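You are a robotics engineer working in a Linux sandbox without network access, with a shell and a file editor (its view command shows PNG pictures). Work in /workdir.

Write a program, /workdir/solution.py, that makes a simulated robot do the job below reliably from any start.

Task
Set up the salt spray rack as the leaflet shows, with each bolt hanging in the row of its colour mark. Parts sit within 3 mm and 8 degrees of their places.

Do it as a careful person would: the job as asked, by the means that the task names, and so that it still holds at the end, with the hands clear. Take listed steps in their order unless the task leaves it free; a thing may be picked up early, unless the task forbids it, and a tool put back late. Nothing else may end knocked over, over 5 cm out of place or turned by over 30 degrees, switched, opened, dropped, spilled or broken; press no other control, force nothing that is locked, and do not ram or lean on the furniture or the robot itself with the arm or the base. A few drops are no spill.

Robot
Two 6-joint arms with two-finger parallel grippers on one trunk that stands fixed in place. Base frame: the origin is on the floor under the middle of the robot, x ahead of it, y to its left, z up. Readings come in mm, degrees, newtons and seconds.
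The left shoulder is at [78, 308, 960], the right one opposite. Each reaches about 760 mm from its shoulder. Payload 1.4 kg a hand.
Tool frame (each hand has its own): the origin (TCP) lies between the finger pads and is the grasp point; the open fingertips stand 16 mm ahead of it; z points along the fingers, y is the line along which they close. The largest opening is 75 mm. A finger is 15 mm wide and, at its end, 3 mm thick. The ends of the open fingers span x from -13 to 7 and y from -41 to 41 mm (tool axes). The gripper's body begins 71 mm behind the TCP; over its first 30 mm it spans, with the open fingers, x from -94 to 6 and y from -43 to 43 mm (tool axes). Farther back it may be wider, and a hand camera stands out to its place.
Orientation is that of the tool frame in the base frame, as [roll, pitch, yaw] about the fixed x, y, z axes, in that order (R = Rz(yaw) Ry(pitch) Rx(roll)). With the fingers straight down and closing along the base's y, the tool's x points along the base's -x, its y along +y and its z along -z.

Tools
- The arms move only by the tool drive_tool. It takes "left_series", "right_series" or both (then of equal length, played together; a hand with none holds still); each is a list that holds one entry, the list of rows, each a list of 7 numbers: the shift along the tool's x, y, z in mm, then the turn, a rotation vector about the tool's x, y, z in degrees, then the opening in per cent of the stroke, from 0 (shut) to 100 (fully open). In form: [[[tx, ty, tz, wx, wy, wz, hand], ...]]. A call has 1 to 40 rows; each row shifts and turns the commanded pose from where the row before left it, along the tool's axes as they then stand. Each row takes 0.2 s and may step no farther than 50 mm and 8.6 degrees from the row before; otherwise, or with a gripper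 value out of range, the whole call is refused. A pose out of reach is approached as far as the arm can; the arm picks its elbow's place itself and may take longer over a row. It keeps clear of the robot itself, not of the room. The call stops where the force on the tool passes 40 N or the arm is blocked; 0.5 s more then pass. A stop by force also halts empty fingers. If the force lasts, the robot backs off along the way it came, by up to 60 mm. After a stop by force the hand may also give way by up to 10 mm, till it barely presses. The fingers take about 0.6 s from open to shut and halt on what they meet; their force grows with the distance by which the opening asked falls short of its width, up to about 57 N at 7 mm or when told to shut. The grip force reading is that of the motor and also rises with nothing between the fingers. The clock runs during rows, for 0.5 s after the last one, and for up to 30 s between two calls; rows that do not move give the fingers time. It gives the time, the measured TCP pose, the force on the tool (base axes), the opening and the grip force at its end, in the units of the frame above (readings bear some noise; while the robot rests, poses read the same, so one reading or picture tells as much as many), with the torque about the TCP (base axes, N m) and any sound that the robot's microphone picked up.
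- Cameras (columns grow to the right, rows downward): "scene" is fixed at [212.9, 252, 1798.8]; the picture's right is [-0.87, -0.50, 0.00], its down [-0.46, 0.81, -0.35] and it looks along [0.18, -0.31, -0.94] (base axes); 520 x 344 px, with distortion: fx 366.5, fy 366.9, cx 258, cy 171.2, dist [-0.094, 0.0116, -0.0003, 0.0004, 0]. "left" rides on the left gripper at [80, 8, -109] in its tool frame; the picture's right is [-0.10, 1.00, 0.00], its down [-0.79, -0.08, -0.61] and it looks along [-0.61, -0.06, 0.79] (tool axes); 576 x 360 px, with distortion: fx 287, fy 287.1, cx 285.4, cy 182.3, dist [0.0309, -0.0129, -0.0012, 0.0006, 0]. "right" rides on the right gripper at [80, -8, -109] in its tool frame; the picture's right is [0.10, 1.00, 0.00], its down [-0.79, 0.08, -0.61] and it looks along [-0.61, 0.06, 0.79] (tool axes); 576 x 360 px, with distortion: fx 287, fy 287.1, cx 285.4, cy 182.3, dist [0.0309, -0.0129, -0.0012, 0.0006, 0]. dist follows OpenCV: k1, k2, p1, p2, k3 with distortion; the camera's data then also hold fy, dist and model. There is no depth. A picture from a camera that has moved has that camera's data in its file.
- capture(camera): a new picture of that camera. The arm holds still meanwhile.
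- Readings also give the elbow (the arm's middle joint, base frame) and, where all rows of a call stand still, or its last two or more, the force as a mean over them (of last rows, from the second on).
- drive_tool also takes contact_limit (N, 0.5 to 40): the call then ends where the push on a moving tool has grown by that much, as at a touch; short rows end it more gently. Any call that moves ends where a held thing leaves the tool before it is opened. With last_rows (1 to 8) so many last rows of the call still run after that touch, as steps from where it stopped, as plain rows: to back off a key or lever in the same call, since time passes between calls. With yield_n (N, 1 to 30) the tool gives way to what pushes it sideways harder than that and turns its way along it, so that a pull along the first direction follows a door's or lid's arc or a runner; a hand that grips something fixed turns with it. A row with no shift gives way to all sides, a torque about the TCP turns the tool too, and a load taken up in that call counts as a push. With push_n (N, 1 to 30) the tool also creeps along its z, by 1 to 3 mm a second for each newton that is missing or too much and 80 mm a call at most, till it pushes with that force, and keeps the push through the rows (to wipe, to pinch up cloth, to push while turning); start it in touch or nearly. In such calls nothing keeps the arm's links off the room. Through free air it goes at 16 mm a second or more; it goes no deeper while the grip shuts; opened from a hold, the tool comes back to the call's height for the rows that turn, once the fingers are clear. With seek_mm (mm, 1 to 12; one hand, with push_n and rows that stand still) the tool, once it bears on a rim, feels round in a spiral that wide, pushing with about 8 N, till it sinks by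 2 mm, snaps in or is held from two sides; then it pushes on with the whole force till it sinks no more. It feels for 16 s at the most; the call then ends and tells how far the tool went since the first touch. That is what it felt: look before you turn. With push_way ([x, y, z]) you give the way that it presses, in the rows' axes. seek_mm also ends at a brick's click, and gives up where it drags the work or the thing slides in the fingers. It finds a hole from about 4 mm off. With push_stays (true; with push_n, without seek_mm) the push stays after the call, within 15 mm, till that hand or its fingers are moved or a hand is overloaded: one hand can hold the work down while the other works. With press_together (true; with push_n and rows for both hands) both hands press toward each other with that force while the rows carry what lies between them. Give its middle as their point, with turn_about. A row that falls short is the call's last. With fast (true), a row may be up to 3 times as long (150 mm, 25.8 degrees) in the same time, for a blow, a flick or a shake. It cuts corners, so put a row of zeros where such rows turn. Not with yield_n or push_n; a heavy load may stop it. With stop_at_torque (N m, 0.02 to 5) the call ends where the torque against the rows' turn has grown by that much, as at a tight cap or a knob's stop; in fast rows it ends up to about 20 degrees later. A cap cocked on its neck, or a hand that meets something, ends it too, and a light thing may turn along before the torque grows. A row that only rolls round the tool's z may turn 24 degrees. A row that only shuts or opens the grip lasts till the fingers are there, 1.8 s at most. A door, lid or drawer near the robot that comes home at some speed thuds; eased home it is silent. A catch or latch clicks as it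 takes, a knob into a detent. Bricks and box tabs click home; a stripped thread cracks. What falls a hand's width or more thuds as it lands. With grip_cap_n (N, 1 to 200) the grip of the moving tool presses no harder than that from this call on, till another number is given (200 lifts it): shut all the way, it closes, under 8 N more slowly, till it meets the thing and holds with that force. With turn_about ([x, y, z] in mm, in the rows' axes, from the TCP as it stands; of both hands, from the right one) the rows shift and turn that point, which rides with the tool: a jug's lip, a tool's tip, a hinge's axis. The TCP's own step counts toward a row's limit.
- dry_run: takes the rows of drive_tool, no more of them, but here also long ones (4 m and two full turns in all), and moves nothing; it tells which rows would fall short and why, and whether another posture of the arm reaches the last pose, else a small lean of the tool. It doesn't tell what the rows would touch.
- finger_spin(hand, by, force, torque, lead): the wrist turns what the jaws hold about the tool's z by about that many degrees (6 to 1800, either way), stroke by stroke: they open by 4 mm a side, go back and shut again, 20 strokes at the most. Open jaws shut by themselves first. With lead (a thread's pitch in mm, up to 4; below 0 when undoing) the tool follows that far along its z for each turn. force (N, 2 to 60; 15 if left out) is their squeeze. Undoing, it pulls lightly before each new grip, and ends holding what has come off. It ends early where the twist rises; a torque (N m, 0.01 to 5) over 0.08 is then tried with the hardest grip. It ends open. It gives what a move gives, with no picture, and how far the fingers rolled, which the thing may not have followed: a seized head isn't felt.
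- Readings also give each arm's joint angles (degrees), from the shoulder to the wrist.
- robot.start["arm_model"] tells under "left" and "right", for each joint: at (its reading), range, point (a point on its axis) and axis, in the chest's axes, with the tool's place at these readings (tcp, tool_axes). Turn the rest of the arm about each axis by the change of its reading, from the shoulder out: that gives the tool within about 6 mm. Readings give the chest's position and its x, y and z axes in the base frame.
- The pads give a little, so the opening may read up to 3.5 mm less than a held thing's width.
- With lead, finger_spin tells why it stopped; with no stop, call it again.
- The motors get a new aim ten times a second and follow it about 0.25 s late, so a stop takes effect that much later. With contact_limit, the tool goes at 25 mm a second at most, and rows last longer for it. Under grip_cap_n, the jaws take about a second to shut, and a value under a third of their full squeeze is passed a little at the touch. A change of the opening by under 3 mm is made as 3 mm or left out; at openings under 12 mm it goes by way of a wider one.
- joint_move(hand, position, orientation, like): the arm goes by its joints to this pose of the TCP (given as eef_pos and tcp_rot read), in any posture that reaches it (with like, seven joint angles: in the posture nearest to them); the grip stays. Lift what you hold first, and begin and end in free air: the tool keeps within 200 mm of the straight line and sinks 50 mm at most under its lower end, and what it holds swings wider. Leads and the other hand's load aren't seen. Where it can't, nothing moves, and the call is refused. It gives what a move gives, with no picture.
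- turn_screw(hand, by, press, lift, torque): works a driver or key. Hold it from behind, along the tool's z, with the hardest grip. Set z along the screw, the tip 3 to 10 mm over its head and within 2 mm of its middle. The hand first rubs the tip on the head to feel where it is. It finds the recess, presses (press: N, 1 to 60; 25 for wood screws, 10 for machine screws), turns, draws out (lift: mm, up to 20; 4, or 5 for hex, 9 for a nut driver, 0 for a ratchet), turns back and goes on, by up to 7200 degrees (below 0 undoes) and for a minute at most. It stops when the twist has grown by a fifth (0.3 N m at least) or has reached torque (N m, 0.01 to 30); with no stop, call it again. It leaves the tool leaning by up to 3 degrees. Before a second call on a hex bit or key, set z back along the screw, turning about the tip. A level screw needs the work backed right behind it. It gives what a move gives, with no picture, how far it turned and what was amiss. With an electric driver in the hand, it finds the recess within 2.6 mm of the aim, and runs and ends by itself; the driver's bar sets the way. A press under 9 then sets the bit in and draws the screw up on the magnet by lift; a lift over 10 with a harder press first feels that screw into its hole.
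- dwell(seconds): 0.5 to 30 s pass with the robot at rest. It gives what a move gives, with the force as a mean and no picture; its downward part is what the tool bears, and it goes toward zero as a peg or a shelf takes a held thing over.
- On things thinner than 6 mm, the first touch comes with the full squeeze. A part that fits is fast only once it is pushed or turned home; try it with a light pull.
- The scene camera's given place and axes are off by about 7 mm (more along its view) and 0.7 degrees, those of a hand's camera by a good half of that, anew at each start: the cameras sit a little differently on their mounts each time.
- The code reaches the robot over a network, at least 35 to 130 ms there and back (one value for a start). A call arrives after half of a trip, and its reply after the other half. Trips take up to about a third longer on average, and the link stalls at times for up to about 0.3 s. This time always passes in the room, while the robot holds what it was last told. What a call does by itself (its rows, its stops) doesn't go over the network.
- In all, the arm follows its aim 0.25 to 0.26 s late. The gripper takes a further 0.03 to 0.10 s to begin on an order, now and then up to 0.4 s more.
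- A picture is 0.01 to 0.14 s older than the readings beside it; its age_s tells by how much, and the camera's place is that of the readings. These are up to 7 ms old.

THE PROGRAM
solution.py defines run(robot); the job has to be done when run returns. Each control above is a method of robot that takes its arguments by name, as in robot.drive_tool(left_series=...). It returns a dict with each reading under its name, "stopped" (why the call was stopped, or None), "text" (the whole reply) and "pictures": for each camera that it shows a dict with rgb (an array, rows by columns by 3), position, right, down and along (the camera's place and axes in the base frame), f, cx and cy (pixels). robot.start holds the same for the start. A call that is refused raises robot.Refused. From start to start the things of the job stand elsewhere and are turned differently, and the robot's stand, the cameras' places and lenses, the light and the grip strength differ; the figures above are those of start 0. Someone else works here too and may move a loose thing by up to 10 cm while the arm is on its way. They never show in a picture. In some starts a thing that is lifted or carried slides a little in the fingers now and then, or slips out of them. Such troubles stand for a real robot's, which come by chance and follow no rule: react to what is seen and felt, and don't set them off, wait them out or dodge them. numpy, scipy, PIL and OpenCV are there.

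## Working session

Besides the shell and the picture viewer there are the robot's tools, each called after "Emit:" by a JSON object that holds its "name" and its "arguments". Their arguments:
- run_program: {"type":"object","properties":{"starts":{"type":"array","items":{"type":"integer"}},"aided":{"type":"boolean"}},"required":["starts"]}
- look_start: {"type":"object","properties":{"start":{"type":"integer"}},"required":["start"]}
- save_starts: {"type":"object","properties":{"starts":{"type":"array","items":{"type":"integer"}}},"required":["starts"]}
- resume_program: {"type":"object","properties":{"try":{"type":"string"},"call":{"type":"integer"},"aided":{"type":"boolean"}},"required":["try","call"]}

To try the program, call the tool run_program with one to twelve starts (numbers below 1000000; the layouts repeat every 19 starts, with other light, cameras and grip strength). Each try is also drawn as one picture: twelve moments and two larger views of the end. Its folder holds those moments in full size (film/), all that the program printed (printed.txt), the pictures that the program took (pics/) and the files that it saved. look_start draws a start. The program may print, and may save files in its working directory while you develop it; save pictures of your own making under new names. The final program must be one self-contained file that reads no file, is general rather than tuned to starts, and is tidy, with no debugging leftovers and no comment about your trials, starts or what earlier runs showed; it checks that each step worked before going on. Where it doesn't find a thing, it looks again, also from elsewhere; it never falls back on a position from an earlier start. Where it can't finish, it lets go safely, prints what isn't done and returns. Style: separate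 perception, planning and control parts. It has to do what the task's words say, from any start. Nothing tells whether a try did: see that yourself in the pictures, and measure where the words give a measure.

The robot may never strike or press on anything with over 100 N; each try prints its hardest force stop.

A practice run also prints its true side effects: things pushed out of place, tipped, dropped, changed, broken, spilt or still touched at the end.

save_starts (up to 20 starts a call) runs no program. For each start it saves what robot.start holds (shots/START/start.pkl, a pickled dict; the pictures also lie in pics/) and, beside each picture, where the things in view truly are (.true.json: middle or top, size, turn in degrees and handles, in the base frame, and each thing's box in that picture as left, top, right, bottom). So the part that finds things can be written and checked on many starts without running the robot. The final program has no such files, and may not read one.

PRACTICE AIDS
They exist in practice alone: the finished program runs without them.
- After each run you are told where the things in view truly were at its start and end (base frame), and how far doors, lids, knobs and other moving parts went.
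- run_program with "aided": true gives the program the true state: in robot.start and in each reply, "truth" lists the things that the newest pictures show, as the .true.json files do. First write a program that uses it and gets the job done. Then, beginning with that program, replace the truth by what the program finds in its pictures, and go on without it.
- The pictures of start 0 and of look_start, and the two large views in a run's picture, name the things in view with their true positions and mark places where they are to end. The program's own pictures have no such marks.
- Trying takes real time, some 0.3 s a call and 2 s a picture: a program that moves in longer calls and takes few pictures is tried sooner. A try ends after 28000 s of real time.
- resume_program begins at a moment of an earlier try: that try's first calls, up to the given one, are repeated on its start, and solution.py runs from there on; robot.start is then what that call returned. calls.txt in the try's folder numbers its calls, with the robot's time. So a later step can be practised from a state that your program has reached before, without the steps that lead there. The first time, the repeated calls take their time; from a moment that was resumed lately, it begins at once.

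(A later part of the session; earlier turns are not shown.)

Emit:
{"name": "run_program", "arguments": {"starts": [121,129,114,117,122,124,128,130]}}

```text
start 121: the program ran to its end; ended at 1047 s after 459 calls; force stops 0; side effects: none; picture: runs/019_start121/film.png
truly, at the start (base frame, mm): plated sample nut middle [308.0, -172.0, 759.0], turned -109.0 degrees; plated sample nut middle [489.0, -124.0, 759.0], turned 59.0 degrees; rack post middle [280.0, 365.0, 792.0], turned -90.0 degrees; rack post middle [280.0, 313.0, 792.0], turned -90.0 degrees; rack post middle [280.0, 261.0, 792.0], turned -90.0 degrees; rack post middle [280.0, 209.0, 792.0], turned -90.0 degrees; rack deck middle [410.0, 290.0, 775.0], turned -90.0 degrees; zinc sample bolt middle [369.0, -343.0, 782.0], turned -16.0 degrees; zinc sample bolt middle [548.0, -241.0, 750.0], turned 40.0 degrees; yellow sample bolt middle [189.0, -163.0, 770.0], turned 135.0 degrees; yellow sample bolt middle [240.0, -423.0, 770.0], turned -123.0 degrees; black sample bolt middle [337.0, -240.0, 782.0], turned -87.0 degrees; black sample bolt middle [338.0, -417.0, 770.0], turned 128.0 degrees; fog collector tube middle [513.0, -321.0, 782.0], turned 42.0 degrees; fog collector funnel middle [203.0, -312.0, 764.0], turned -15.0 degrees; salt spray rack base middle [360.0, 15.0, 770.0], turned -90.0 degrees
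truly, at the end (base frame, mm): plated sample nut middle [325.0, -59.0, 775.0], turned -90.0 degrees; plated sample nut middle [325.0, -104.0, 775.0], turned 29.0 degrees; rack post middle [405.0, -13.0, 796.0], turned -149.0 degrees; rack post middle [404.0, 137.0, 796.0], turned -121.0 degrees; rack post middle [317.0, -13.0, 796.0], turned -120.0 degrees; rack post middle [316.0, 137.0, 796.0], turned -109.0 degrees; rack deck middle [361.0, 62.0, 839.0], turned -90.0 degrees; zinc sample bolt middle [394.0, 107.0, 812.0], turned 31.0 degrees; zinc sample bolt middle [548.0, -241.0, 750.0], turned 40.0 degrees; yellow sample bolt middle [189.0, -163.0, 770.0], turned 135.0 degrees; yellow sample bolt middle [240.0, -423.0, 770.0], turned -123.0 degrees; black sample bolt middle [337.0, -240.0, 782.0], turned -87.0 degrees; black sample bolt middle [338.0, -417.0, 770.0], turned 128.0 degrees; fog collector tube middle [513.0, -321.0, 782.0], turned 42.0 degrees; fog collector funnel middle [203.0, -312.0, 764.0], turned -15.0 degrees; orange cloth middle [479.0, -482.0, 761.0], its own corners [[546.0, -455.0, 757.0], [526.0, -567.0, 762.0], [533.0, -511.0, 792.0], [442.0, -396.0, 741.0]], 22% lying open
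Giving up: too many tries for a zinc bolt
Not done: a zinc bolt
Not done: a yellow bolt
Not done: a yellow bolt
Not done: a black bolt
Not done: a black bolt
Not done: the collector tube
Not done: the funnel
The rack is not finished.

start 129: the program ran to its end; ended at 771 s after 429 calls; force stops 0; side effects: none; picture: runs/019_start129/film.png
truly, at the start (base frame, mm): plated sample nut middle [424.0, -411.0, 759.0], turned 91.0 degrees; plated sample nut middle [313.0, -450.0, 747.0], turned -19.0 degrees; rack post middle [280.0, 315.0, 792.0], turned -90.0 degrees; rack post middle [280.0, 263.0, 792.0], turned -90.0 degrees; rack post middle [280.0, 211.0, 792.0], turned -90.0 degrees; rack post middle [280.0, 159.0, 792.0], turned -90.0 degrees; rack deck middle [410.0, 240.0, 775.0], turned -90.0 degrees; zinc sample bolt middle [267.0, -175.0, 782.0], turned -90.0 degrees; zinc sample bolt middle [528.0, -169.0, 770.0], turned -129.0 degrees; yellow sample bolt middle [404.0, -212.0, 782.0], turned 89.0 degrees; yellow sample bolt middle [211.0, -439.0, 770.0], turned -86.0 degrees; black sample bolt middle [529.0, -326.0, 750.0], turned 32.0 degrees; black sample bolt middle [194.0, -211.0, 750.0], turned -122.0 degrees; fog collector tube middle [194.0, -140.0, 782.0], turned -9.0 degrees; fog collector funnel middle [216.0, -316.0, 764.0], turned 176.0 degrees; salt spray rack base middle [360.0, -35.0, 770.0], turned -90.0 degrees
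truly, at the end (base frame, mm): plated sample nut middle [325.0, -109.0, 775.0], turned -150.0 degrees; plated sample nut middle [325.0, -155.0, 775.0], turned 89.0 degrees; rack post middle [404.0, 87.0, 796.0], turned -120.0 degrees; rack post middle [316.0, -64.0, 796.0], turned -135.0 degrees; rack post middle [316.0, 86.0, 796.0], turned -104.0 degrees; rack post middle [405.0, -63.0, 796.0], turned -104.0 degrees; rack deck middle [360.0, 12.0, 839.0], turned -90.0 degrees; zinc sample bolt middle [325.0, 56.0, 812.0], turned -92.0 degrees; zinc sample bolt middle [395.0, 56.0, 812.0], turned -89.0 degrees; yellow sample bolt middle [326.0, 11.0, 812.0], turned 91.0 degrees; yellow sample bolt middle [393.0, 11.0, 812.0], turned -151.0 degrees; black sample bolt middle [394.0, -33.0, 812.0], turned 30.0 degrees; black sample bolt middle [326.0, -33.0, 812.0], turned -150.0 degrees; fog collector tube middle [388.0, -133.0, 799.0], turned 22.0 degrees; fog collector funnel middle [387.0, -133.0, 854.0], turned -109.0 degrees; orange cloth middle [479.0, -532.0, 761.0], its own corners [[546.0, -505.0, 757.0], [526.0, -617.0, 762.0], [533.0, -561.0, 792.0], [440.0, -446.0, 741.0]], 22% lying open
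the deck: a move was stopped: stopped in row 4 (left hand): the held thing left the tool; the commanded pose is now the measured one
The rack is set up.

start 114: the program ran to its end; ended at 1026 s after 532 calls; force stops 0; side effects: fograck bolt zinc1 on the floor; picture: runs/019_start114/film.png
truly, at the start (base frame, mm): plated sample nut middle [679.0, -213.0, 747.0], turned 103.0 degrees; plated sample nut middle [578.0, -465.0, 759.0], turned -10.0 degrees; rack post middle [430.0, 265.0, 792.0], turned -90.0 degrees; rack post middle [430.0, 213.0, 792.0], turned -90.0 degrees; rack post middle [430.0, 161.0, 792.0], turned -90.0 degrees; rack post middle [430.0, 109.0, 792.0], turned -90.0 degrees; rack deck middle [560.0, 190.0, 775.0], turned -90.0 degrees; zinc sample bolt middle [633.0, -351.0, 782.0], turned 69.0 degrees; zinc sample bolt middle [477.0, -347.0, 782.0], turned 123.0 degrees; yellow sample bolt middle [365.0, -192.0, 770.0], turned -142.0 degrees; yellow sample bolt middle [458.0, -270.0, 782.0], turned -101.0 degrees; black sample bolt middle [655.0, -453.0, 770.0], turned -39.0 degrees; black sample bolt middle [363.0, -467.0, 770.0], turned -67.0 degrees; fog collector tube middle [318.0, -358.0, 756.0], turned -94.0 degrees; fog collector funnel middle [471.0, -503.0, 764.0], turned 76.0 degrees; salt spray rack work board middle [510.0, -85.0, 761.0], turned -90.0 degrees
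truly, at the end (base frame, mm): plated sample nut middle [475.0, -202.0, 775.0], turned 91.0 degrees; plated sample nut middle [475.0, -158.0, 775.0], turned -30.0 degrees; rack post middle [467.0, 37.0, 796.0], turned -121.0 degrees; rack post middle [555.0, 37.0, 796.0], turned -102.0 degrees; rack post middle [467.0, -113.0, 796.0], turned -123.0 degrees; rack deck middle [511.0, -38.0, 839.0], turned -90.0 degrees; zinc sample bolt middle [545.0, 7.0, 812.0], turned 149.0 degrees; zinc sample bolt middle [325.0, 343.0, 10.0], turned 179.0 degrees; yellow sample bolt middle [476.0, -38.0, 812.0], turned -151.0 degrees; yellow sample bolt middle [545.0, -37.0, 812.0], turned -90.0 degrees; black sample bolt middle [477.0, -83.0, 812.0], turned 28.0 degrees; black sample bolt middle [544.0, -83.0, 812.0], turned -30.0 degrees; fog collector tube middle [538.0, -183.0, 799.0], turned 172.0 degrees; fog collector funnel middle [537.0, -183.0, 854.0], turned 105.0 degrees
a place is out of reach
a place is out of reach
a place is out of reach
a place is out of reach
a zinc bolt: a place is out of reach
a zinc bolt: the fingers missed the bolt
Giving up: too many tries for a zinc bolt
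Not done: a zinc bolt
The rack is not finished.

start 117: the program ran to its end; ended at 655 s after 389 calls; force stops 0; side effects: none; picture: runs/019_start117/film.png
truly, at the start (base frame, mm): plated sample nut middle [310.0, -444.0, 752.0], turned -88.0 degrees; plated sample nut middle [608.0, -412.0, 752.0], turned -83.0 degrees; rack post middle [380.0, 265.0, 792.0], turned -90.0 degrees; rack post middle [380.0, 213.0, 792.0], turned -90.0 degrees; rack post middle [380.0, 161.0, 792.0], turned -90.0 degrees; rack post middle [380.0, 109.0, 792.0], turned -90.0 degrees; rack deck middle [510.0, 190.0, 775.0], turned -90.0 degrees; zinc sample bolt middle [495.0, -453.0, 782.0], turned 8.0 degrees; zinc sample bolt middle [371.0, -194.0, 782.0], turned 92.0 degrees; yellow sample bolt middle [445.0, -392.0, 782.0], turned -168.0 degrees; yellow sample bolt middle [277.0, -479.0, 750.0], turned 86.0 degrees; black sample bolt middle [314.0, -261.0, 750.0], turned 163.0 degrees; black sample bolt middle [625.0, -467.0, 770.0], turned -25.0 degrees; fog collector tube middle [431.0, -316.0, 794.0], turned 38.0 degrees; fog collector funnel middle [604.0, -273.0, 764.0], turned 133.0 degrees; salt spray rack base middle [460.0, -85.0, 770.0], turned -90.0 degrees
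truly, at the end (base frame, mm): plated sample nut middle [424.0, -159.0, 775.0], turned -90.0 degrees; plated sample nut middle [424.0, -203.0, 775.0], turned 90.0 degrees; rack post middle [416.0, 38.0, 796.0], turned -120.0 degrees; rack post middle [504.0, 38.0, 796.0], turned -106.0 degrees; rack post middle [416.0, -113.0, 796.0], turned -105.0 degrees; rack post middle [504.0, -112.0, 796.0], turned -105.0 degrees; rack deck middle [461.0, -38.0, 839.0], turned -90.0 degrees; zinc sample bolt middle [427.0, 7.0, 812.0], turned 151.0 degrees; yellow sample bolt middle [426.0, -38.0, 812.0], turned -90.0 degrees; black sample bolt middle [427.0, -83.0, 812.0], turned -148.0 degrees; black sample bolt middle [495.0, -84.0, 812.0], turned 30.0 degrees; fog collector tube middle [488.0, -183.0, 799.0], turned 53.0 degrees; fog collector funnel middle [489.0, -183.0, 854.0], turned 149.0 degrees; orange cloth middle [579.0, -582.0, 761.0], its own corners [[646.0, -555.0, 757.0], [626.0, -667.0, 762.0], [633.0, -611.0, 792.0], [542.0, -496.0, 741.0]], 22% lying open
the nut does not show where it was set down
a nut: the hand does not fit where the nut is to go
a nut: the nut is not where it was
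The rack is set up.

start 122: the program ran to its end; ended at 606 s after 368 calls; force stops 0; side effects: none; picture: runs/019_start122/film.png
truly, at the start (base frame, mm): plated sample nut middle [260.0, -394.0, 747.0], turned 89.0 degrees; plated sample nut middle [574.0, -184.0, 747.0], turned -119.0 degrees; rack post middle [330.0, 265.0, 792.0], turned -90.0 degrees; rack post middle [330.0, 213.0, 792.0], turned -90.0 degrees; rack post middle [330.0, 161.0, 792.0], turned -90.0 degrees; rack post middle [330.0, 109.0, 792.0], turned -90.0 degrees; rack deck middle [460.0, 190.0, 775.0], turned -90.0 degrees; zinc sample bolt middle [511.0, -193.0, 782.0], turned 25.0 degrees; zinc sample bolt middle [264.0, -343.0, 770.0], turned -115.0 degrees; yellow sample bolt middle [237.0, -268.0, 770.0], turned 81.0 degrees; yellow sample bolt middle [391.0, -511.0, 770.0], turned 79.0 degrees; black sample bolt middle [589.0, -406.0, 770.0], turned 48.0 degrees; black sample bolt middle [321.0, -505.0, 770.0], turned -146.0 degrees; fog collector tube middle [237.0, -453.0, 782.0], turned 11.0 degrees; fog collector funnel middle [558.0, -286.0, 764.0], turned -109.0 degrees; salt spray rack base middle [410.0, -85.0, 770.0], turned -90.0 degrees
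truly, at the end (base frame, mm): plated sample nut middle [375.0, -204.0, 775.0], turned 151.0 degrees; plated sample nut middle [376.0, -158.0, 775.0], turned -149.0 degrees; rack post middle [367.0, 37.0, 796.0], turned -135.0 degrees; rack post middle [455.0, 37.0, 796.0], turned -104.0 degrees; rack post middle [367.0, -113.0, 796.0], turned -119.0 degrees; rack post middle [454.0, -113.0, 796.0], turned -120.0 degrees; rack deck middle [411.0, -37.0, 839.0], turned -90.0 degrees; zinc sample bolt middle [445.0, 8.0, 812.0], turned 92.0 degrees; zinc sample bolt middle [376.0, 8.0, 812.0], turned -30.0 degrees; yellow sample bolt middle [377.0, -37.0, 812.0], turned -151.0 degrees; yellow sample bolt middle [445.0, -37.0, 812.0], turned 90.0 degrees; black sample bolt middle [377.0, -82.0, 812.0], turned 90.0 degrees; black sample bolt middle [444.0, -83.0, 812.0], turned -30.0 degrees; fog collector tube middle [439.0, -183.0, 799.0], turned 59.0 degrees; fog collector funnel middle [438.0, -183.0, 854.0], turned -94.0 degrees; orange cloth middle [529.0, -582.0, 761.0], its own corners [[596.0, -555.0, 757.0], [576.0, -667.0, 762.0], [583.0, -611.0, 792.0], [492.0, -496.0, 741.0]], 22% lying open
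a nut: the nut is not where it was
The rack is set up.

start 124: the program ran to its end; ended at 615 s after 361 calls; force stops 0; side effects: none; picture: runs/019_start124/film.png
truly, at the start (base frame, mm): plated sample nut middle [313.0, -402.0, 752.0], turned 92.0 degrees; plated sample nut middle [312.0, -144.0, 747.0], turned 66.0 degrees; rack post middle [380.0, 315.0, 792.0], turned -90.0 degrees; rack post middle [380.0, 263.0, 792.0], turned -90.0 degrees; rack post middle [380.0, 211.0, 792.0], turned -90.0 degrees; rack post middle [380.0, 159.0, 792.0], turned -90.0 degrees; rack deck middle [510.0, 240.0, 775.0], turned -90.0 degrees; zinc sample bolt middle [322.0, -327.0, 770.0], turned 102.0 degrees; zinc sample bolt middle [307.0, -282.0, 770.0], turned 22.0 degrees; yellow sample bolt middle [437.0, -213.0, 782.0], turned 57.0 degrees; yellow sample bolt middle [338.0, -457.0, 770.0], turned 84.0 degrees; black sample bolt middle [413.0, -472.0, 770.0], turned 154.0 degrees; black sample bolt middle [610.0, -189.0, 770.0], turned 77.0 degrees; fog collector tube middle [368.0, -188.0, 794.0], turned -19.0 degrees; fog collector funnel middle [604.0, -297.0, 764.0], turned -172.0 degrees; salt spray rack work board middle [460.0, -35.0, 761.0], turned -90.0 degrees
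truly, at the end (base frame, mm): plated sample nut middle [425.0, -153.0, 775.0], turned -150.0 degrees; plated sample nut middle [425.0, -110.0, 775.0], turned 29.0 degrees; rack post middle [416.0, -64.0, 796.0], turned -135.0 degrees; rack post middle [416.0, 86.0, 796.0], turned -106.0 degrees; rack post middle [505.0, 87.0, 796.0], turned -105.0 degrees; rack post middle [504.0, -64.0, 796.0], turned -120.0 degrees; rack deck middle [461.0, 11.0, 839.0], turned -90.0 degrees; zinc sample bolt middle [427.0, 57.0, 812.0], turned -150.0 degrees; zinc sample bolt middle [494.0, 57.0, 812.0], turned 30.0 degrees; yellow sample bolt middle [495.0, 12.0, 812.0], turned 30.0 degrees; yellow sample bolt middle [426.0, 12.0, 812.0], turned 90.0 degrees; black sample bolt middle [494.0, -33.0, 812.0], turned -150.0 degrees; black sample bolt middle [426.0, -34.0, 812.0], turned 148.0 degrees; fog collector tube middle [488.0, -134.0, 799.0], turned -19.0 degrees; fog collector funnel middle [488.0, -133.0, 854.0], turned -158.0 degrees; orange cloth middle [579.0, -532.0, 761.0], its own corners [[646.0, -505.0, 757.0], [626.0, -617.0, 762.0], [633.0, -561.0, 792.0], [542.0, -446.0, 741.0]], 22% lying open
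a nut: the fingers missed the nut
The rack is set up.

start 128: the program ran to its end; ended at 665 s after 380 calls; force stops 0; side effects: none; picture: runs/019_start128/film.png
truly, at the start (base frame, mm): plated sample nut middle [466.0, -228.0, 759.0], turned -84.0 degrees; plated sample nut middle [366.0, -379.0, 747.0], turned -42.0 degrees; rack post middle [430.0, 315.0, 792.0], turned -90.0 degrees; rack post middle [430.0, 263.0, 792.0], turned -90.0 degrees; rack post middle [430.0, 211.0, 792.0], turned -90.0 degrees; rack post middle [430.0, 159.0, 792.0], turned -90.0 degrees; rack deck middle [560.0, 240.0, 775.0], turned -90.0 degrees; zinc sample bolt middle [362.0, -264.0, 751.0], turned -24.0 degrees; zinc sample bolt middle [489.0, -304.0, 782.0], turned 143.0 degrees; yellow sample bolt middle [662.0, -164.0, 770.0], turned -85.0 degrees; yellow sample bolt middle [568.0, -390.0, 782.0], turned -95.0 degrees; black sample bolt middle [478.0, -508.0, 750.0], turned 14.0 degrees; black sample bolt middle [356.0, -349.0, 751.0], turned -38.0 degrees; fog collector tube middle [683.0, -226.0, 779.0], turned 75.0 degrees; fog collector funnel middle [667.0, -381.0, 764.0], turned -91.0 degrees; orange cloth middle [629.0, -532.0, 761.0], its own corners [[696.0, -505.0, 757.0], [676.0, -617.0, 762.0], [683.0, -561.0, 792.0], [592.0, -446.0, 741.0]], 22% lying open
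truly, at the end (base frame, mm): plated sample nut middle [474.0, -109.0, 775.0], turned -30.0 degrees; plated sample nut middle [476.0, -154.0, 775.0], turned -30.0 degrees; rack post middle [467.0, -63.0, 796.0], turned -135.0 degrees; rack post middle [466.0, 87.0, 796.0], turned -121.0 degrees; rack post middle [554.0, 87.0, 796.0], turned -106.0 degrees; rack post middle [555.0, -63.0, 796.0], turned -105.0 degrees; rack deck middle [511.0, 12.0, 839.0], turned -90.0 degrees; zinc sample bolt middle [477.0, 57.0, 812.0], turned 91.0 degrees; zinc sample bolt middle [545.0, 57.0, 812.0], turned -148.0 degrees; yellow sample bolt middle [477.0, 12.0, 812.0], turned -30.0 degrees; yellow sample bolt middle [545.0, 12.0, 812.0], turned -90.0 degrees; black sample bolt middle [477.0, -34.0, 812.0], turned 31.0 degrees; black sample bolt middle [545.0, -33.0, 812.0], turned 91.0 degrees; fog collector tube middle [539.0, -133.0, 799.0], turned 88.0 degrees; fog collector funnel middle [539.0, -134.0, 854.0], turned -91.0 degrees
a yellow bolt: the bolt does not show where it was set down
a black bolt: the bolt is not where it was
a black bolt: the hand does not fit where the bolt is to go
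The rack is set up.

start 130: the program ran to its end; ended at 851 s after 497 calls; force stops 0; side effects: none; picture: runs/019_start130/film.png
truly, at the start (base frame, mm): plated sample nut middle [371.0, -352.0, 754.0], turned 17.0 degrees; plated sample nut middle [390.0, -85.0, 759.0], turned -147.0 degrees; rack post middle [430.0, 365.0, 792.0], turned -90.0 degrees; rack post middle [430.0, 313.0, 792.0], turned -90.0 degrees; rack post middle [430.0, 261.0, 792.0], turned -90.0 degrees; rack post middle [430.0, 209.0, 792.0], turned -90.0 degrees; rack deck middle [560.0, 290.0, 775.0], turned -90.0 degrees; zinc sample bolt middle [677.0, -152.0, 770.0], turned 108.0 degrees; zinc sample bolt middle [359.0, -245.0, 770.0], turned -166.0 degrees; yellow sample bolt middle [668.0, -85.0, 770.0], turned -122.0 degrees; yellow sample bolt middle [621.0, -344.0, 782.0], turned -155.0 degrees; black sample bolt middle [619.0, -244.0, 782.0], turned 100.0 degrees; black sample bolt middle [409.0, -152.0, 782.0], turned 2.0 degrees; fog collector tube middle [697.0, -292.0, 756.0], turned -91.0 degrees; fog collector funnel middle [469.0, -424.0, 764.0], turned 166.0 degrees; salt spray rack base middle [510.0, 15.0, 770.0], turned -90.0 degrees
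truly, at the end (base frame, mm): plated sample nut middle [476.0, -103.0, 775.0], turned 152.0 degrees; plated sample nut middle [474.0, -58.0, 775.0], turned 90.0 degrees; rack post middle [555.0, 138.0, 796.0], turned -120.0 degrees; rack post middle [467.0, -12.0, 796.0], turned -121.0 degrees; rack post middle [467.0, 138.0, 796.0], turned -104.0 degrees; rack post middle [555.0, -12.0, 796.0], turned -105.0 degrees; rack deck middle [512.0, 63.0, 839.0], turned -90.0 degrees; zinc sample bolt middle [478.0, 108.0, 812.0], turned 150.0 degrees; zinc sample bolt middle [545.0, 109.0, 812.0], turned -150.0 degrees; yellow sample bolt middle [478.0, 63.0, 812.0], turned -89.0 degrees; yellow sample bolt middle [546.0, 63.0, 812.0], turned -150.0 degrees; black sample bolt middle [546.0, 18.0, 812.0], turned 150.0 degrees; black sample bolt middle [478.0, 18.0, 812.0], turned 32.0 degrees; fog collector tube middle [539.0, -83.0, 799.0], turned -98.0 degrees; fog collector funnel middle [539.0, -82.0, 854.0], turned -149.0 degrees
a yellow bolt: the bolt does not show where it was set down
a yellow bolt: the hand does not fit where the bolt is to go
a yellow bolt: the hand does not fit where the bolt is to go
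a yellow bolt: the bolt does not go into its place
the collector tube: the tube does not show where it was set down
The rack is set up.
```

```bash
cd /workdir && grep -vE "^    look|refit|reach|arrive|lower|at grip|gripped|hover|held err" runs/019_start121/log.txt | cut -c1-170 | head -90
```

```text
  examine [ 440. -408.] False funnel 0.43 5 (array([ 460.18, -435.87,  765.84]), array([-0.01,  0.92,  0.39]))
  examine [ 368. -344.] False bolt 1.3 58 (array([ 371.13, -346.52,  788.01]), array([0.01, 0.  , 1.  ]))
  examine [ 340. -420.] False bolt 1.48 80 (array([ 339.84, -420.26,  776.17]), array([ 0.01, -0.  ,  1.  ]))
  examine [ 244. -428.] False bolt 1.39 55 (array([ 241.82, -426.34,  776.04]), array([ 0.02, -0.02,  1.  ]))
  examine [ 452. -452.] False funnel 0.4 2 (array([ 479.34, -440.05,  763.73]), array([0.27, 0.89, 0.36]))
  examine [ 496. -448.] False funnel 0.71 13 (array([ 479.15, -436.3 ,  756.92]), array([ 0.22, -0.93,  0.28]))
  examine [ 336. -244.] False bolt 1.36 61 (array([ 338.98, -243.08,  788.46]), array([0.01, 0.  , 1.  ]))
  examine [ 492. -124.] False nut 1.26 41 (array([ 490.79, -126.98,  759.52]), array([ 0.  , -0.01,  1.  ]))
  examine [ 192. -164.] False bolt 1.4 62 (array([ 190.6 , -165.56,  775.84]), array([ 0.01, -0.01,  1.  ]))
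  examine [ 308. -176.] False nut 1.35 75 (array([ 309.8 , -174.97,  759.27]), array([0.02, 0.03, 1.  ]))
  examine [ 540. -240.] False bolt 0.75 15 (array([ 551.82, -247.99,  750.27]), array([ 0.71, -0.69,  0.15]))
  examine [ 508. -320.] False tube 1.3 62 (array([ 514.76, -324.71,  783.29]), array([0.01, 0.01, 1.  ]))
  examine [ 208. -312.] False funnel 1.78 99 (array([ 204.55, -314.86,  768.62]), array([ 0.01, -0.01,  1.  ]))
  examine [ 396. -504.] False tube 0.64 5 (array([ 428.41, -475.63,  747.14]), array([-0.77, -0.59, -0.23]))
  examine [ 308. -144.] False None 0.0 0 None
  examine [240.   8.] False None 0.0 0 None
  examine [732. 168.] False None 0.0 0 None
  examine [296. -28.] False None 0.0 0 None
  examine [244.  56.] False None 0.0 0 None
  examine [160.  40.] False None 0.0 0 None
  examine [ 360. -376.] False None 0.0 0 None
  examine [ 436. -312.] False None 0.0 0 None
  examine [320. -64.] False None 0.0 0 None
  examine [ 200. -348.] False None 0.0 0 None
  examine [280. 256.] False None 0.0 0 None
  examine [668. 188.] False None 0.0 0 None
  examine [396. 280.] False None 0.0 0 None
  examine [348. 244.] False None 0.0 0 None
  examine [ 392. -348.] False None 0.0 0 None
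  examine [384. -92.] False None 0.0 0 None
  examine [ 228. -308.] False None 0.0 0 None
  found nut None [ 309.8  -174.97  759.  ] [0. 0. 1.]
  found nut None [ 490.79 -126.98  759.  ] [ 0. -0.  1.]
  found bolt black [ 339.84 -420.26  776.  ] [-0.  0.  1.]
  found bolt yellow [ 190.6  -165.56  776.  ] [ 0. -0.  1.]
  found bolt black [ 338.98 -243.08  788.  ] [0. 0. 1.]
  found bolt zinc [ 371.13 -346.52  788.  ] [0. 0. 1.]
  found bolt yellow [ 241.82 -426.34  776.  ] [ 0. -0.  1.]
  found tube None [ 514.76 -324.71  782.5 ] [0. 0. 1.]
  found funnel None [ 204.55 -314.86  768.  ] [ 0. -0.  1.]
STEP a nut (-35.0, -74.0, 768.0) try 1
  examine [ 376. -344.] False None 0.0 0 None
  examine [ 540. -464.] False None 0.0 0 None
  examine [ 524. -248.] False bolt 0.46 7 (array([ 547.19, -253.83,  747.47]), array([ 0.62, -0.77,  0.15]))
  examine [ 508. -332.] False None 0.0 0 None
  examine [ 408. -412.] False None 0.0 0 None
  examine [268. 212.] False None 0.0 0 None
  examine [ 336. -228.] False None 0.0 0 None
  examine [ 336. -140.] False None 0.0 0 None
  examine [ 408. -520.] False None 0.0 0 None
  examine [244. 424.] False None 0.0 0 None
  examine [436.  92.] False None 0.0 0 None
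  examine [248. 388.] False None 0.0 0 None
  examine [ 348. -392.] False None 0.0 0 None
  examine [ 524. -248.] True bolt 0.31 3 (array([ 539.92, -242.87,  748.92]), array([ 0.02,  0.94, -0.33]))
  examine [ 376. -344.] True None 0.0 0 None
  examine [ 540. -464.] True bolt 0.42 3 (array([ 528.76, -461.39,  764.31]), array([-0.71,  0.62,  0.34]))
STEP a nut (-35.0, -74.0, 768.0) try 2
  examine [ 532. -456.] False bolt 0.34 1 (array([ 533.79, -464.58,  752.32]), array([-0.51,  0.86,  0.07]))
  examine [ 528. -248.] False bolt 0.29 3 (array([ 537.46, -243.73,  747.92]), array([-0.42,  0.91,  0.03]))
  examine [ 468. -416.] False None 0.0 0 None
  examine [ 472. -452.] False None 0.0 0 None
  examine [ 372. -344.] False None 0.0 0 None
  examine [ 320. -144.] False None 0.0 0 None
  examine [ 512. -328.] False None 0.0 0 None
  examine [ 316. -184.] False None 0.0 0 None
  examine [ 336. -264.] False None 0.0 0 None
  examine [ 244. -420.] False None 0.0 0 None
  examine [ 204. -180.] False None 0.0 0 None
  examine [ 412. -520.] False None 0.0 0 None
  examine [ 296. -348.] False None 0.0 0 None
  examine [ 532. -456.] True bolt 0.38 2 (array([ 529.98, -463.65,  751.69]), array([-0.51,  0.74,  0.43]))
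  examine [ 528. -248.] True bolt 0.32 3 (array([ 535.26, -247.51,  748.89]), array([-0.08,  0.97, -0.25]))
  examine [ 468. -416.] True bolt 0.38 0 (array([ 434.85, -412.16,  759.17]), array([ 0.86,  0.46, -0.21]))
STEP a nut (-35.0, -74.0, 768.0) try 3
  hop 1.4 take 0.2 direct 1.4 arm -1 width 24.0 at 7.0 tilt 0 skew 0 goal
  hop 3.2 take 2.0 direct 3.2 arm -1 width 24.0 at 7.0 tilt 0 skew 0 goal
    inspect  0.51 0.53 45 44 0.7 [ 0.08  0.53 -0.01  0.24  0.06 -0.56] [ 0.52  0.26 -0.24  0.03  1.92 -0.68]
    inspect  0.55 0.56 44 44 0.9 [-0.02 -0.13  0.03  0.11  0.05  0.02] [-0.58 -0.34  0.6  -0.11 -2.57 -0.73]
    inspect  0.53 0.62 44 44 1.0 [-0.01 -0.04 -0.    0.    0.02 -0.01] [ 0.18 -0.37  0.24 -0.26  2.42 -0.29]
    placed [0.3  1.48]
STEP a nut (-35.0, -119.0, 768.0) try 1
  hop 3.4 take 2.1 direct 3.4 arm -1 width 24.0 at 7.0 tilt 0 skew 0 goal
    inspect  0.49 0.53 43 43 1.1 [-0.65  0.18 -0.04 -0.07 -0.36 -0.09] [-0.03  0.11 -0.68 -0.15  3.85  0.13]
    inspect  0.53 0.57 43 43 1.0 [-0.05 -0.04 -0.01 -0.02 -0.15  0.06] [-0.08 -0.    0.32 -0.07  3.87  0.42]
    inspect  0.54 0.6 43 43 1.0 [-0.03  0.01 -0.02 -0.01 -0.02  0.  ] [ 0.41  0.1  -0.35  0.01  3.99 -0.08]
    placed [0.62 1.48]
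STEP a post (44.0, -28.0, 758.0) try 1
  hop 0.5 take 0.3 direct 0.5 arm 1 width 16 at 53.0 tilt 15 skew 0 goal
  hop 0.7 take 0.2 direct 0.7 arm 1 width 16 at 53.0 tilt 10 skew 0 goal
```

```bash
cd /workdir && cat src/e_detect.py
```

```text
# ======================================================================================
# Perception: finding the loose things
# ======================================================================================

def colours_at(view, points, screens=()):
    """Pixel colours of the points that are in sight."""
    seen = view.sees(points)
    for body in screens:
        seen[seen] = ~body.hides(points[seen], view.pose.p)
    return view.lookup(view.rgb, view.project(points[seen])).astype(float)


def grid(x0, x1, y0, y1, z, cell):
    xs, ys = np.meshgrid(np.arange(x0, x1 + 1e-6, cell), np.arange(y0, y1 + 1e-6, cell), indexing='ij')
    return np.dstack([xs, ys, np.full_like(xs, z)])


def redness(rgb):
    return np.log((rgb[..., 0] + 20) / (rgb[..., 1] + 20))


def find_leaflet(views, board):
    """The leaflet as a body, found by its outline behind the board; None if it doesn't show."""
    shape, best = leaflet_shape(), (0, None)
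    places = board(grid(LEAFLET_X - 28, LEAFLET_X + 28, -180, 180, 0, 4).reshape(-1, 3))
    for yaw in np.arange(-12, 13, 1.5):
        turn, rating = board.R @ rot([0, 0, yaw]), 0
        points, steps = shape.points[::2] @ turn.T, shape.tangents[::2] @ turn.T
        for view in views:
            pixels = view.project(points + places[:, None])
            normals = view.normals(points + places.mean(0), steps)[1]
            rating = rating + ((view.contrast(view.lookup(view.tensor, pixels), normals)[0] - .15)
                               * view.lookup(view.free, pixels)).sum(1)
        best = max(best, (rating.max(), Pose(turn, places[rating.argmax()])), key=lambda option: option[0])
    if best[1] is None:
        return None
    fit = fit_body(shape, best[1], views, information((5, 5, .3), (.1, .1, 1.5)))
    return Body(shape, fit.pose) if fit.share > .3 and fit.matched > 25 else None


def find_cloth(views, board, fixtures):
    """The orange cloth as a body: the space that looks redder than the wood from every side."""
    wood = [colours_at(view, board(grid(-100, 120, -390, 390, BOARD_Z, 15).reshape(-1, 3)), fixtures) for view in views]
    level = np.median(redness(np.vstack(wood)))
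    floor = board(grid(*TABLE, TABLE_Z, 6).reshape(-1, 3)).reshape(-1, int((TABLE[3] - TABLE[2]) / 6) + 1, 3)
    cells = floor + np.arange(4, 65, 6)[:, None, None, None] * UP
    seen, red = np.zeros(cells.shape[:3]), np.zeros(cells.shape[:3])
    for view in views:
        on_wood = view.cover([fixtures[1]])
        mask = (redness(view.rgb.astype(np.float32)) > level + np.where(on_wood, .22, 0)).astype(np.uint8)
        mask = cv2.morphologyEx(mask, cv2.MORPH_CLOSE, np.ones((7, 7), np.uint8))
        pixels = view.project(cells)
        seen += view.lookup(view.free, pixels)
        red += view.lookup(view.free & (mask > 0), pixels)
    filled = np.logical_and.accumulate((seen >= 2) & (red >= .9 * seen), axis=0)
    count, labels, stats, _ = cv2.connectedComponentsWithStats(
        cv2.morphologyEx(filled[2].astype(np.uint8), cv2.MORPH_OPEN, np.ones((5, 5), np.uint8)))
    if count < 2 or stats[1:, cv2.CC_STAT_AREA].max() < 100:
        return None
    patch = cv2.dilate((labels == 1 + stats[1:, cv2.CC_STAT_AREA].argmax()).astype(np.uint8), np.ones((5, 5), np.uint8))
    points = np.vstack([cells[filled & (patch > 0)], floor[filled[0] & (patch > 0)]])
    ways = np.vstack([circle(1, z, 14) for z in (-1, .3, 1.5)])
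    return Body(Shape().solid(points[np.unique((points @ ways.T).argmax(0))]), Pose())


class Clues:
    """The edges in a view that the known bodies do not explain; busy bodies carry patterns of their own."""

    BINS = 8

    def __init__(self, view, plain, busy):
        self.view = view
        points, steps = visible_edges(view, plain, busy)
        known = np.zeros(view.free.shape, np.uint8)
        ends = np.stack([view.project(points - steps / 2), view.project(points + steps / 2)], 1)
        cv2.polylines(known, list(ends[(ends > -1e3).all((1, 2))].round().astype(np.int32)), False, 1, 4)
        normals = circle(1, 0, 2 * self.BINS)[:self.BINS].astype(np.float32)
        self.edges = np.dstack([view.contrast(view.tensor, normal)[0] * (known == 0) for normal in normals])
        self.open = view.free & view.cover(plain, -3) & ~view.cover(busy, 3)
        near = cv2.dilate(self.edges, np.ones((5, 5), np.uint8))
        chance = np.where(self.open[..., None], .3, cv2.blur(near, (41, 41)) + .2) * np.where(known, .3, 1)[..., None]
        self.score = ((near - chance) * view.free[..., None]).astype(np.float32)
        self.marked = cv2.morphologyEx(((self.edges.max(2) > .55) & self.open).astype(np.uint8), cv2.MORPH_CLOSE,
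                                       cv2.getStructuringElement(cv2.MORPH_ELLIPSE, (19, 19)))

    def explain(self, body):
        cover = self.view.cover([body], 2)
        self.open &= ~cover
        self.edges[cover], self.score[cover] = 0, -.1

    def _read(self, layers, pixels, normals):
        bins = np.round(np.arctan2(normals[..., 1], normals[..., 0]) * self.BINS / np.pi).astype(int) % self.BINS
        return layers.take(cell_index(pixels[..., 1], pixels[..., 0], layers.shape) * self.BINS + bins)

    def rate(self, points, steps, shifts):
        """How well the edge samples meet unexplained edges, for each of their shifts."""
        pixels, normals, weight = self.view.normals(points, steps)
        slopes = self.view.project(points[:, None] + np.eye(3)) - pixels[:, None]
        return weight @ self._read(self.score, pixels[:, None] + shifts @ slopes, normals[:, None])

    def support(self, body, screens):
        """The amount of the body's edges that lies on unexplained edges, and their whole amount."""
        pixels, normals, weight = self.view.normals(*body.edges(self.view.pose.p, screens))
        weight = weight * self.view.lookup(self.view.free, pixels)
        return vec(weight @ self._read(self.edges, pixels, normals), weight.sum())


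def likely_spots(clues, ground):
    """Places where the views agree that something stands, as (agreement, place), the clearest first."""
    heights = ground.heights[::2, ::2]
    cells = np.argwhere((heights > TABLE_Z - 1) & (heights < DECK_Z + 10))
    floor = np.column_stack([ground.CORNER + cells * 2 * ground.CELL, heights[tuple(cells.T)]])
    agreement = np.zeros(heights.shape, np.float32)
    for rise in (10, 25, 50):
        seen, marked = 1., 0.
        for clue in clues:
            pixels = clue.view.project(floor + rise * UP)
            seen = seen + clue.view.lookup(clue.open, pixels)
            marked = marked + clue.view.lookup(clue.open * clue.marked, pixels)
        agreement[tuple(cells.T)] += np.maximum(marked / seen - .35, 0)
    agreement = cv2.GaussianBlur(agreement, (0, 0), 2)
    peaks = np.argwhere((agreement > .04) & (agreement == cv2.dilate(agreement, np.ones((9, 9), np.uint8))))
    return sorted(((agreement[tuple(peak)], ground.CORNER + peak * 2 * ground.CELL) for peak in peaks),
                  key=lambda spot: -spot[0])


def resting_places(kind, turn, spots, ground, propped):
    """Where the part's middle lies when it rests over those of the spots that bear it in this attitude.
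    A propped part may lean on anything, and stand in a hollow."""
    skin = (kind.skin - kind.middle) @ turn.T
    skin = skin[skin[:, 2] < skin[:, 2].min() + (60 if kind is TUBE else 22)]
    skin = skin[::1 + len(skin) // 70]
    gaps = ground.gap(np.moveaxis(np.pad(spots, ((0, 0), (0, 1))).T[:, :, None] + skin.T[:, None], 0, -1))
    lowest = gaps.min(1)
    touching = gaps < lowest[:, None] + 2.5
    borne = propped | (touching @ (1. * (skin @ circle(1, 0, 6).T > -4))).all(1)
    places = np.column_stack([spots, -lowest])[borne & (-lowest > TABLE_Z) & (-lowest < DECK_Z + 70)]
    return np.vstack([places - sunk * UP for sunk in ((0, 5, 10) if propped else (0,))])


def guess_pose(kind, spot, clues, ground, propped):
    """The best rough pose of a part that covers a spot, with its rating."""
    offsets, best = grid(-60, 60, -60, 60, 0, 3).reshape(-1, 3)[:, :2], (0, None)
    for turn in kind.slants if propped else kind.rests:
        axis = turn[:2, 2] * kind.length * .4
        along = np.clip(offsets @ axis / (axis @ axis + 1e-6), -1, 1)
        near = norm(offsets - along[:, None] * axis) < (50 if kind is DECK else 26 if kind is FUNNEL else 19)
        places = resting_places(kind, turn, offsets[near] + spot, ground, propped)
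        if len(places) > 1:
            centre = np.median(places, 0)
            body = Body(kind.shape, Pose(turn, centre - turn @ kind.middle))
            rating = sum(2 * clue.rate(*(array[::2] for array in body.edges(clue.view.pose.p)), places - centre)
                         for clue in clues)
            if rating.max() > best[0]:
                best = (rating.max(), body.pose.shifted(places[rating.argmax()] - centre))
    return best


def tube_way_round(pose, views):
    """The tube's pose with z toward its open end: the scale's rings run nearer to that end."""
    def ring(view, height):
        eye = pose.inv()(view.pose.p)
        arc = circle(15.5, 0, 48, phase=np.degrees(np.arctan2(eye[1], eye[0])))[np.arange(-5, 6)]
        points = pose(arc + (height + np.arange(-4.5, 4.6, .5))[:, None, None] * UP)
        levels = cv2.remap(view.rgb[..., 0].astype(np.float32), view.project(points).astype(np.float32), None,
                           cv2.INTER_LINEAR).mean(1)
        return (np.minimum(levels[:-10], levels[10:]) - levels[5:-5]).max() if view.sees(points).all() else np.nan

    depths = np.array([[ring(view, height) for height in (74, 11)] for view in views])
    top, foot = np.nansum(depths, 0) / (np.isfinite(depths).sum(0) + 1e-6)
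    return pose @ Pose(rot([180, 0, 0]), (0, 0, TUBE.length)) if foot > top + 1.5 else pose


def identify(spot, kinds, clues, ground, screens, propped):
    """The part that explains a spot best, how sure that is (1 is sure enough) and its merit."""
    middle = vec(*spot, 20 - ground.gap(vec(*spot, 0)))
    clues = sorted((clue for clue in clues if clue.view.sees(middle)),
                   key=lambda clue: norm(clue.view.pose.p - middle) / (clue.view.sees(middle + circle(25, 0, 6)).mean() + .1))
    best = (None, 0., 0.)
    for kind in kinds if len(clues) > 1 else ():
        rating, pose = guess_pose(kind, spot, clues[:4], ground, propped)
        if rating > 25:
            fit = fit_body(kind.shape, pose, [clue.view for clue in clues[:6]], information(5, 10), screens, (5, 4, 3, 3, 2, 2))
            part = Part(kind, fit.pose)
            met, whole = sum(clue.support(part, screens) for clue in clues[:6])
            if fit.share * (met - .2 * whole) > best[2]:
                sure = min(fit.share / .38, met / (whole + 10) / .35, fit.matched / 85)
                best = (part, sure, fit.share * (met - .2 * whole))
    if best[0] is not None and best[0].kind is TUBE:
        best[0].pose = tube_way_round(best[0].pose, [clue.view for clue in clues])
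    return best


def find_parts(views, wanted, plain, busy, ground, thorough):
    """Searches the views for a list of kinds: gives the parts found and the places that need a closer look.
    A thorough search goes over the clearest of those places again, for parts that lean at any slant."""
    def lacking():
        return [kind for kind in kinds if sum(part.kind is kind for _, part in found) < wanted.count(kind)]

    def examine(spot, choice, propped):
        part, sure, merit = identify(spot, choice, clues, ground, plain + busy + [part for _, part in found], propped)
        print('  examine', spot, propped, part and part.kind.name, round(sure, 2), round(merit), part and (part.middle, part.pose.axis))  # DEBUG
        if sure >= 1:
            found.append((merit, part))
            for clue in clues:
                clue.explain(part)
        return sure

    clues = [Clues(view, plain, busy) for view in views]
    kinds, found, doubts, tried = [kind for kind in KINDS if kind in wanted], [], [], []
    spots = likely_spots(clues, ground)
    while spots and len(tried) < 12 + len(wanted):
        agreement, spot = spots.pop(0)
        if agreement < .3 and not lacking():
            break
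        if all(norm(spot - other) > 14 for other in tried):
            sure = examine(spot, kinds, False)
            if sure >= 1:
                spots = likely_spots(clues, ground)
            else:
                tried.append(spot)
                doubts.append((sure + agreement, vec(*spot, 15 - ground.gap(vec(*spot, 0)))))
    doubts = [place for _, place in sorted(doubts, key=lambda doubt: -doubt[0])]
    for place in doubts[:3 * thorough]:
        examine(place[:2], [kind for kind in lacking() if kind is not DECK], True)
    found.sort(key=lambda item: -item[0])
    return [part for kind in kinds for part in [part for _, part in found if part.kind is kind][:wanted.count(kind)]], doubts


def levelled(part, ground):
    """The pose of a part, set right if it very nearly rests on level ground."""
    kind, axis = part.kind, part.pose.axis
    tilt = kind.poises[abs(kind.poises - angle(axis, UP)).argmin()]
    levels = ground.gap(part.pose(kind.skin) * [1, 1, 0])
    if abs(tilt - angle(axis, UP)) > (9 if np.ptp(levels) < 1 else 4 * (tilt == 0)):
        return part.pose
    lying = Pose(attitude(np.degrees(np.arctan2(axis[1], axis[0])), tilt, 30))
    turn = align(axis, lying.axis) @ part.pose.R
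    if tilt % 180 and kind.period:
        turns = (lying @ kind.alike).R
        turn = turns[norm(turn_of(turns @ turn.T)).argmin()]
    pose = Pose(turn, part.middle - turn @ kind.middle)
    gap = ground.gap(pose(kind.skin)).min()
    return pose.shifted(-gap * UP) if abs(gap) < 4 else part.pose


def tone(views, body, board, screens):
    """Yellowness and brightness of a body, beside those of the board's wood in the same pictures."""
    wood, tones = board(grid(-100, 120, -390, 390, BOARD_Z, 15).reshape(-1, 3)), []
    for view in views:
        middle = np.vstack(body.hulls()).mean(0)
        nearer = [other for other in screens if isinstance(other, Part) and other is not body
                  and norm(other.middle - view.pose.p) < norm(middle - view.pose.p) - 15]
        own = view.rgb[view.cover([body], -2) & view.free & ~view.cover(nearer)].astype(float)
        reference = colours_at(view, wood, screens)
        if len(own) > 60 and len(reference) > 10:
            r, g, b = (np.log(own + 8) - np.log(np.median(reference, 0) + 8)).T
            tones.append((np.median((r + g) / 2 - b), np.median(g)))
    return np.median(tones, 0) if tones else None


def sort_by_tone(tones, finishes, typical):
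    """The finish of each tone, such that each of the listed finishes is given once at the most."""
    costs = np.reshape([norm(seen - typical[finish]) ** 2 for seen in tones for finish in finishes], (len(tones), len(finishes)))
    return {index: finishes[choice] for index, choice in zip(*linear_sum_assignment(costs))}
```

```bash
cd /workdir && grep -E "examine \[ ?5[2-6][0-9]\. -2[2-6]" runs/019_start121/log.txt | cut -c1-150 | head -30; cat dev/x6.py dev/y5.py; cd dev && python3 x6.py 019_start121 550 -244 750 55 && ls v
```

```text
  examine [ 540. -240.] False bolt 0.75 15 (array([ 551.82, -247.99,  750.27]), array([ 0.71, -0.69,  0.15]))
  examine [ 524. -248.] False bolt 0.46 7 (array([ 547.19, -253.83,  747.47]), array([ 0.62, -0.77,  0.15]))
  examine [ 524. -248.] True bolt 0.31 3 (array([ 539.92, -242.87,  748.92]), array([ 0.02,  0.94, -0.33]))
  examine [ 528. -248.] False bolt 0.29 3 (array([ 537.46, -243.73,  747.92]), array([-0.42,  0.91,  0.03]))
  examine [ 528. -248.] True bolt 0.32 3 (array([ 535.26, -247.51,  748.89]), array([-0.08,  0.97, -0.25]))
  examine [ 536. -240.] False bolt 0.85 18 (array([ 553.92, -248.18,  749.28]), array([ 0.7 , -0.69,  0.16]))
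  examine [ 536. -240.] True bolt 0.84 16 (array([ 555.44, -248.93,  748.25]), array([ 0.67, -0.71,  0.21]))
  examine [ 544. -244.] False bolt 0.76 19 (array([ 552.69, -249.25,  750.6 ]), array([ 0.72, -0.69,  0.1 ]))
  examine [ 544. -244.] True bolt 0.72 14 (array([ 554.94, -246.66,  746.49]), array([ 0.71, -0.7 ,  0.07]))
  examine [ 548. -260.] False bolt 0.63 7 (array([ 552.12, -250.96,  749.63]), array([ 0.8 , -0.59,  0.14]))
  examine [ 548. -260.] True bolt 0.9 15 (array([ 551.42, -251.72,  751.4 ]), array([ 0.61, -0.77,  0.18]))
  examine [ 544. -248.] False bolt 0.85 15 (array([ 553.43, -247.9 ,  749.55]), array([ 0.7 , -0.7 ,  0.16]))
  examine [ 544. -248.] True bolt 0.72 9 (array([ 552.08, -248.87,  746.65]), array([ 0.66, -0.75,  0.03]))
  examine [ 544. -248.] False bolt 0.8 19 (array([ 553.37, -248.39,  750.79]), array([ 0.73, -0.67,  0.08]))
  examine [ 544. -248.] True bolt 0.81 19 (array([ 553.95, -247.66,  750.1 ]), array([ 0.7 , -0.7 ,  0.13]))
  examine [ 528. -244.] False bolt 0.6 10 (array([ 548.96, -252.41,  746.88]), array([ 0.7 , -0.71,  0.09]))
  examine [ 528. -244.] True bolt 0.65 12 (array([ 549.51, -251.93,  746.63]), array([ 0.68, -0.72,  0.14]))
  examine [ 544. -252.] False bolt 0.93 22 (array([ 553.43, -248.7 ,  750.85]), array([ 0.76, -0.65,  0.05]))
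  examine [ 544. -252.] True bolt 0.78 14 (array([ 545.18, -244.25,  750.73]), array([ 0.51, -0.78,  0.37]))
  examine [ 524. -244.] False bolt 0.2 2 (array([ 536.54, -253.06,  748.27]), array([-0.29,  0.95, -0.05]))
  examine [ 524. -244.] True bolt 0.24 2 (array([ 533.76, -242.46,  747.16]), array([-0.13,  0.93, -0.33]))
  examine [ 548. -252.] False bolt 0.87 26 (array([ 553.74, -247.83,  749.97]), array([ 0.71, -0.7 ,  0.13]))
  examine [ 548. -252.] True bolt 0.87 26 (array([ 553.83, -247.79,  749.79]), array([ 0.7 , -0.7 ,  0.13]))
  examine [ 540. -236.] False bolt 0.89 15 (array([ 550.82, -249.95,  750.51]), array([ 0.64, -0.76,  0.15]))
  examine [ 540. -236.] True bolt 0.8 14 (array([ 553.82, -248.73,  749.01]), array([ 0.7 , -0.69,  0.18]))
  examine [ 524. -244.] False None 0.0 0 None
  examine [ 544. -244.] False bolt 0.79 19 (array([ 554.02, -248.08,  749.34]), array([ 0.7 , -0.7 ,  0.13]))
  examine [ 544. -244.] True bolt 0.8 21 (array([ 554.2 , -247.83,  749.32]), array([ 0.69, -0.71,  0.14]))
  examine [ 548. -248.] False bolt 0.81 17 (array([ 552.99, -248.05,  749.63]), array([ 0.7 , -0.7 ,  0.16]))
  examine [ 548. -248.] True bolt 0.81 17 (array([ 553.68, -248.2 ,  749.06]), array([ 0.69, -0.7 ,  0.19]))
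from show import *
import glob
run=sys.argv[1]; P=vec(*map(float,sys.argv[2:5])); half=int(sys.argv[5]) if len(sys.argv)>5 else 45
n=len(glob.glob(f'/workdir/runs/{run}/v*.pkl')); ims=[]
for k in range(int(sys.argv[6]) if len(sys.argv)>6 else 1,n+1):
    v=load(run,k)
    if v.sees(P) and norm(v.pose.p-P)<480:
        h=int(np.clip(half*287/norm(v.pose.p-P),25,110)); c=np.clip(v.project(P).astype(int),h,np.array([576,360])-h)
        im=flip(cv2.resize(v.rgb[c[1]-h:c[1]+h,c[0]-h:c[0]+h,::-1],(200,200))); cv2.putText(im,str(k),(2,14),0,.5,(0,255,255),2); ims.append(im)
ims=ims[:24]
while len(ims)%8: ims.append(0*ims[0])
cv2.imwrite('/workdir/v/a.png',np.vstack([np.hstack(ims[i:i+8]) for i in range(0,len(ims),8)]))
from y1 import *
def search(run,ns,drop=None,add=None):
    vs=[load(run,n) for n in ns]; v=vs[-1]; w=World(v.board); bx,by=B[int(run.split('start')[1])%19]; w.platform.pose=v.board@Pose(None,(-bx,-by,0))
    w.parts=list(v.parts)
    t=time.time(); print('==',run,ns[0],[k.name for k in w.missing()+(add or [])])
    ground = Relief(w.fixtures + w.busy[:1] + [part for part in w.parts if part.kind is DECK])
    w.cloth=find_cloth([load(run,n) for n in range(1,13)],w.board,w.fixtures)
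    f,d=find_parts(vs,w.missing()+(add or []),w.fixtures+w.parts,w.busy,ground,True)
    for p in f: print('FOUND',p.kind.name,(v.board.inv()(p.middle)).round(1),p.pose.axis.round(2))
    print(round(time.time()-t),'s'); return f,vs
if __name__=='__main__':
    np.set_printoptions(precision=2,suppress=True)
    ims=[]
    for ns in (range(179,184),range(184,189),range(189,205)):
        f,vs=search('016_start102',list(ns))
        for p in f:
            for v in [v for v in vs if v.sees(p.middle)][:3]: ims.append(crop(v,[p],p.middle,half=(60,60),sc=2,both=False))
    if ims: cv2.imwrite('/workdir/v/a.png',np.hstack(ims[:8]))ls: cannot access 'v': No such file or directory
```

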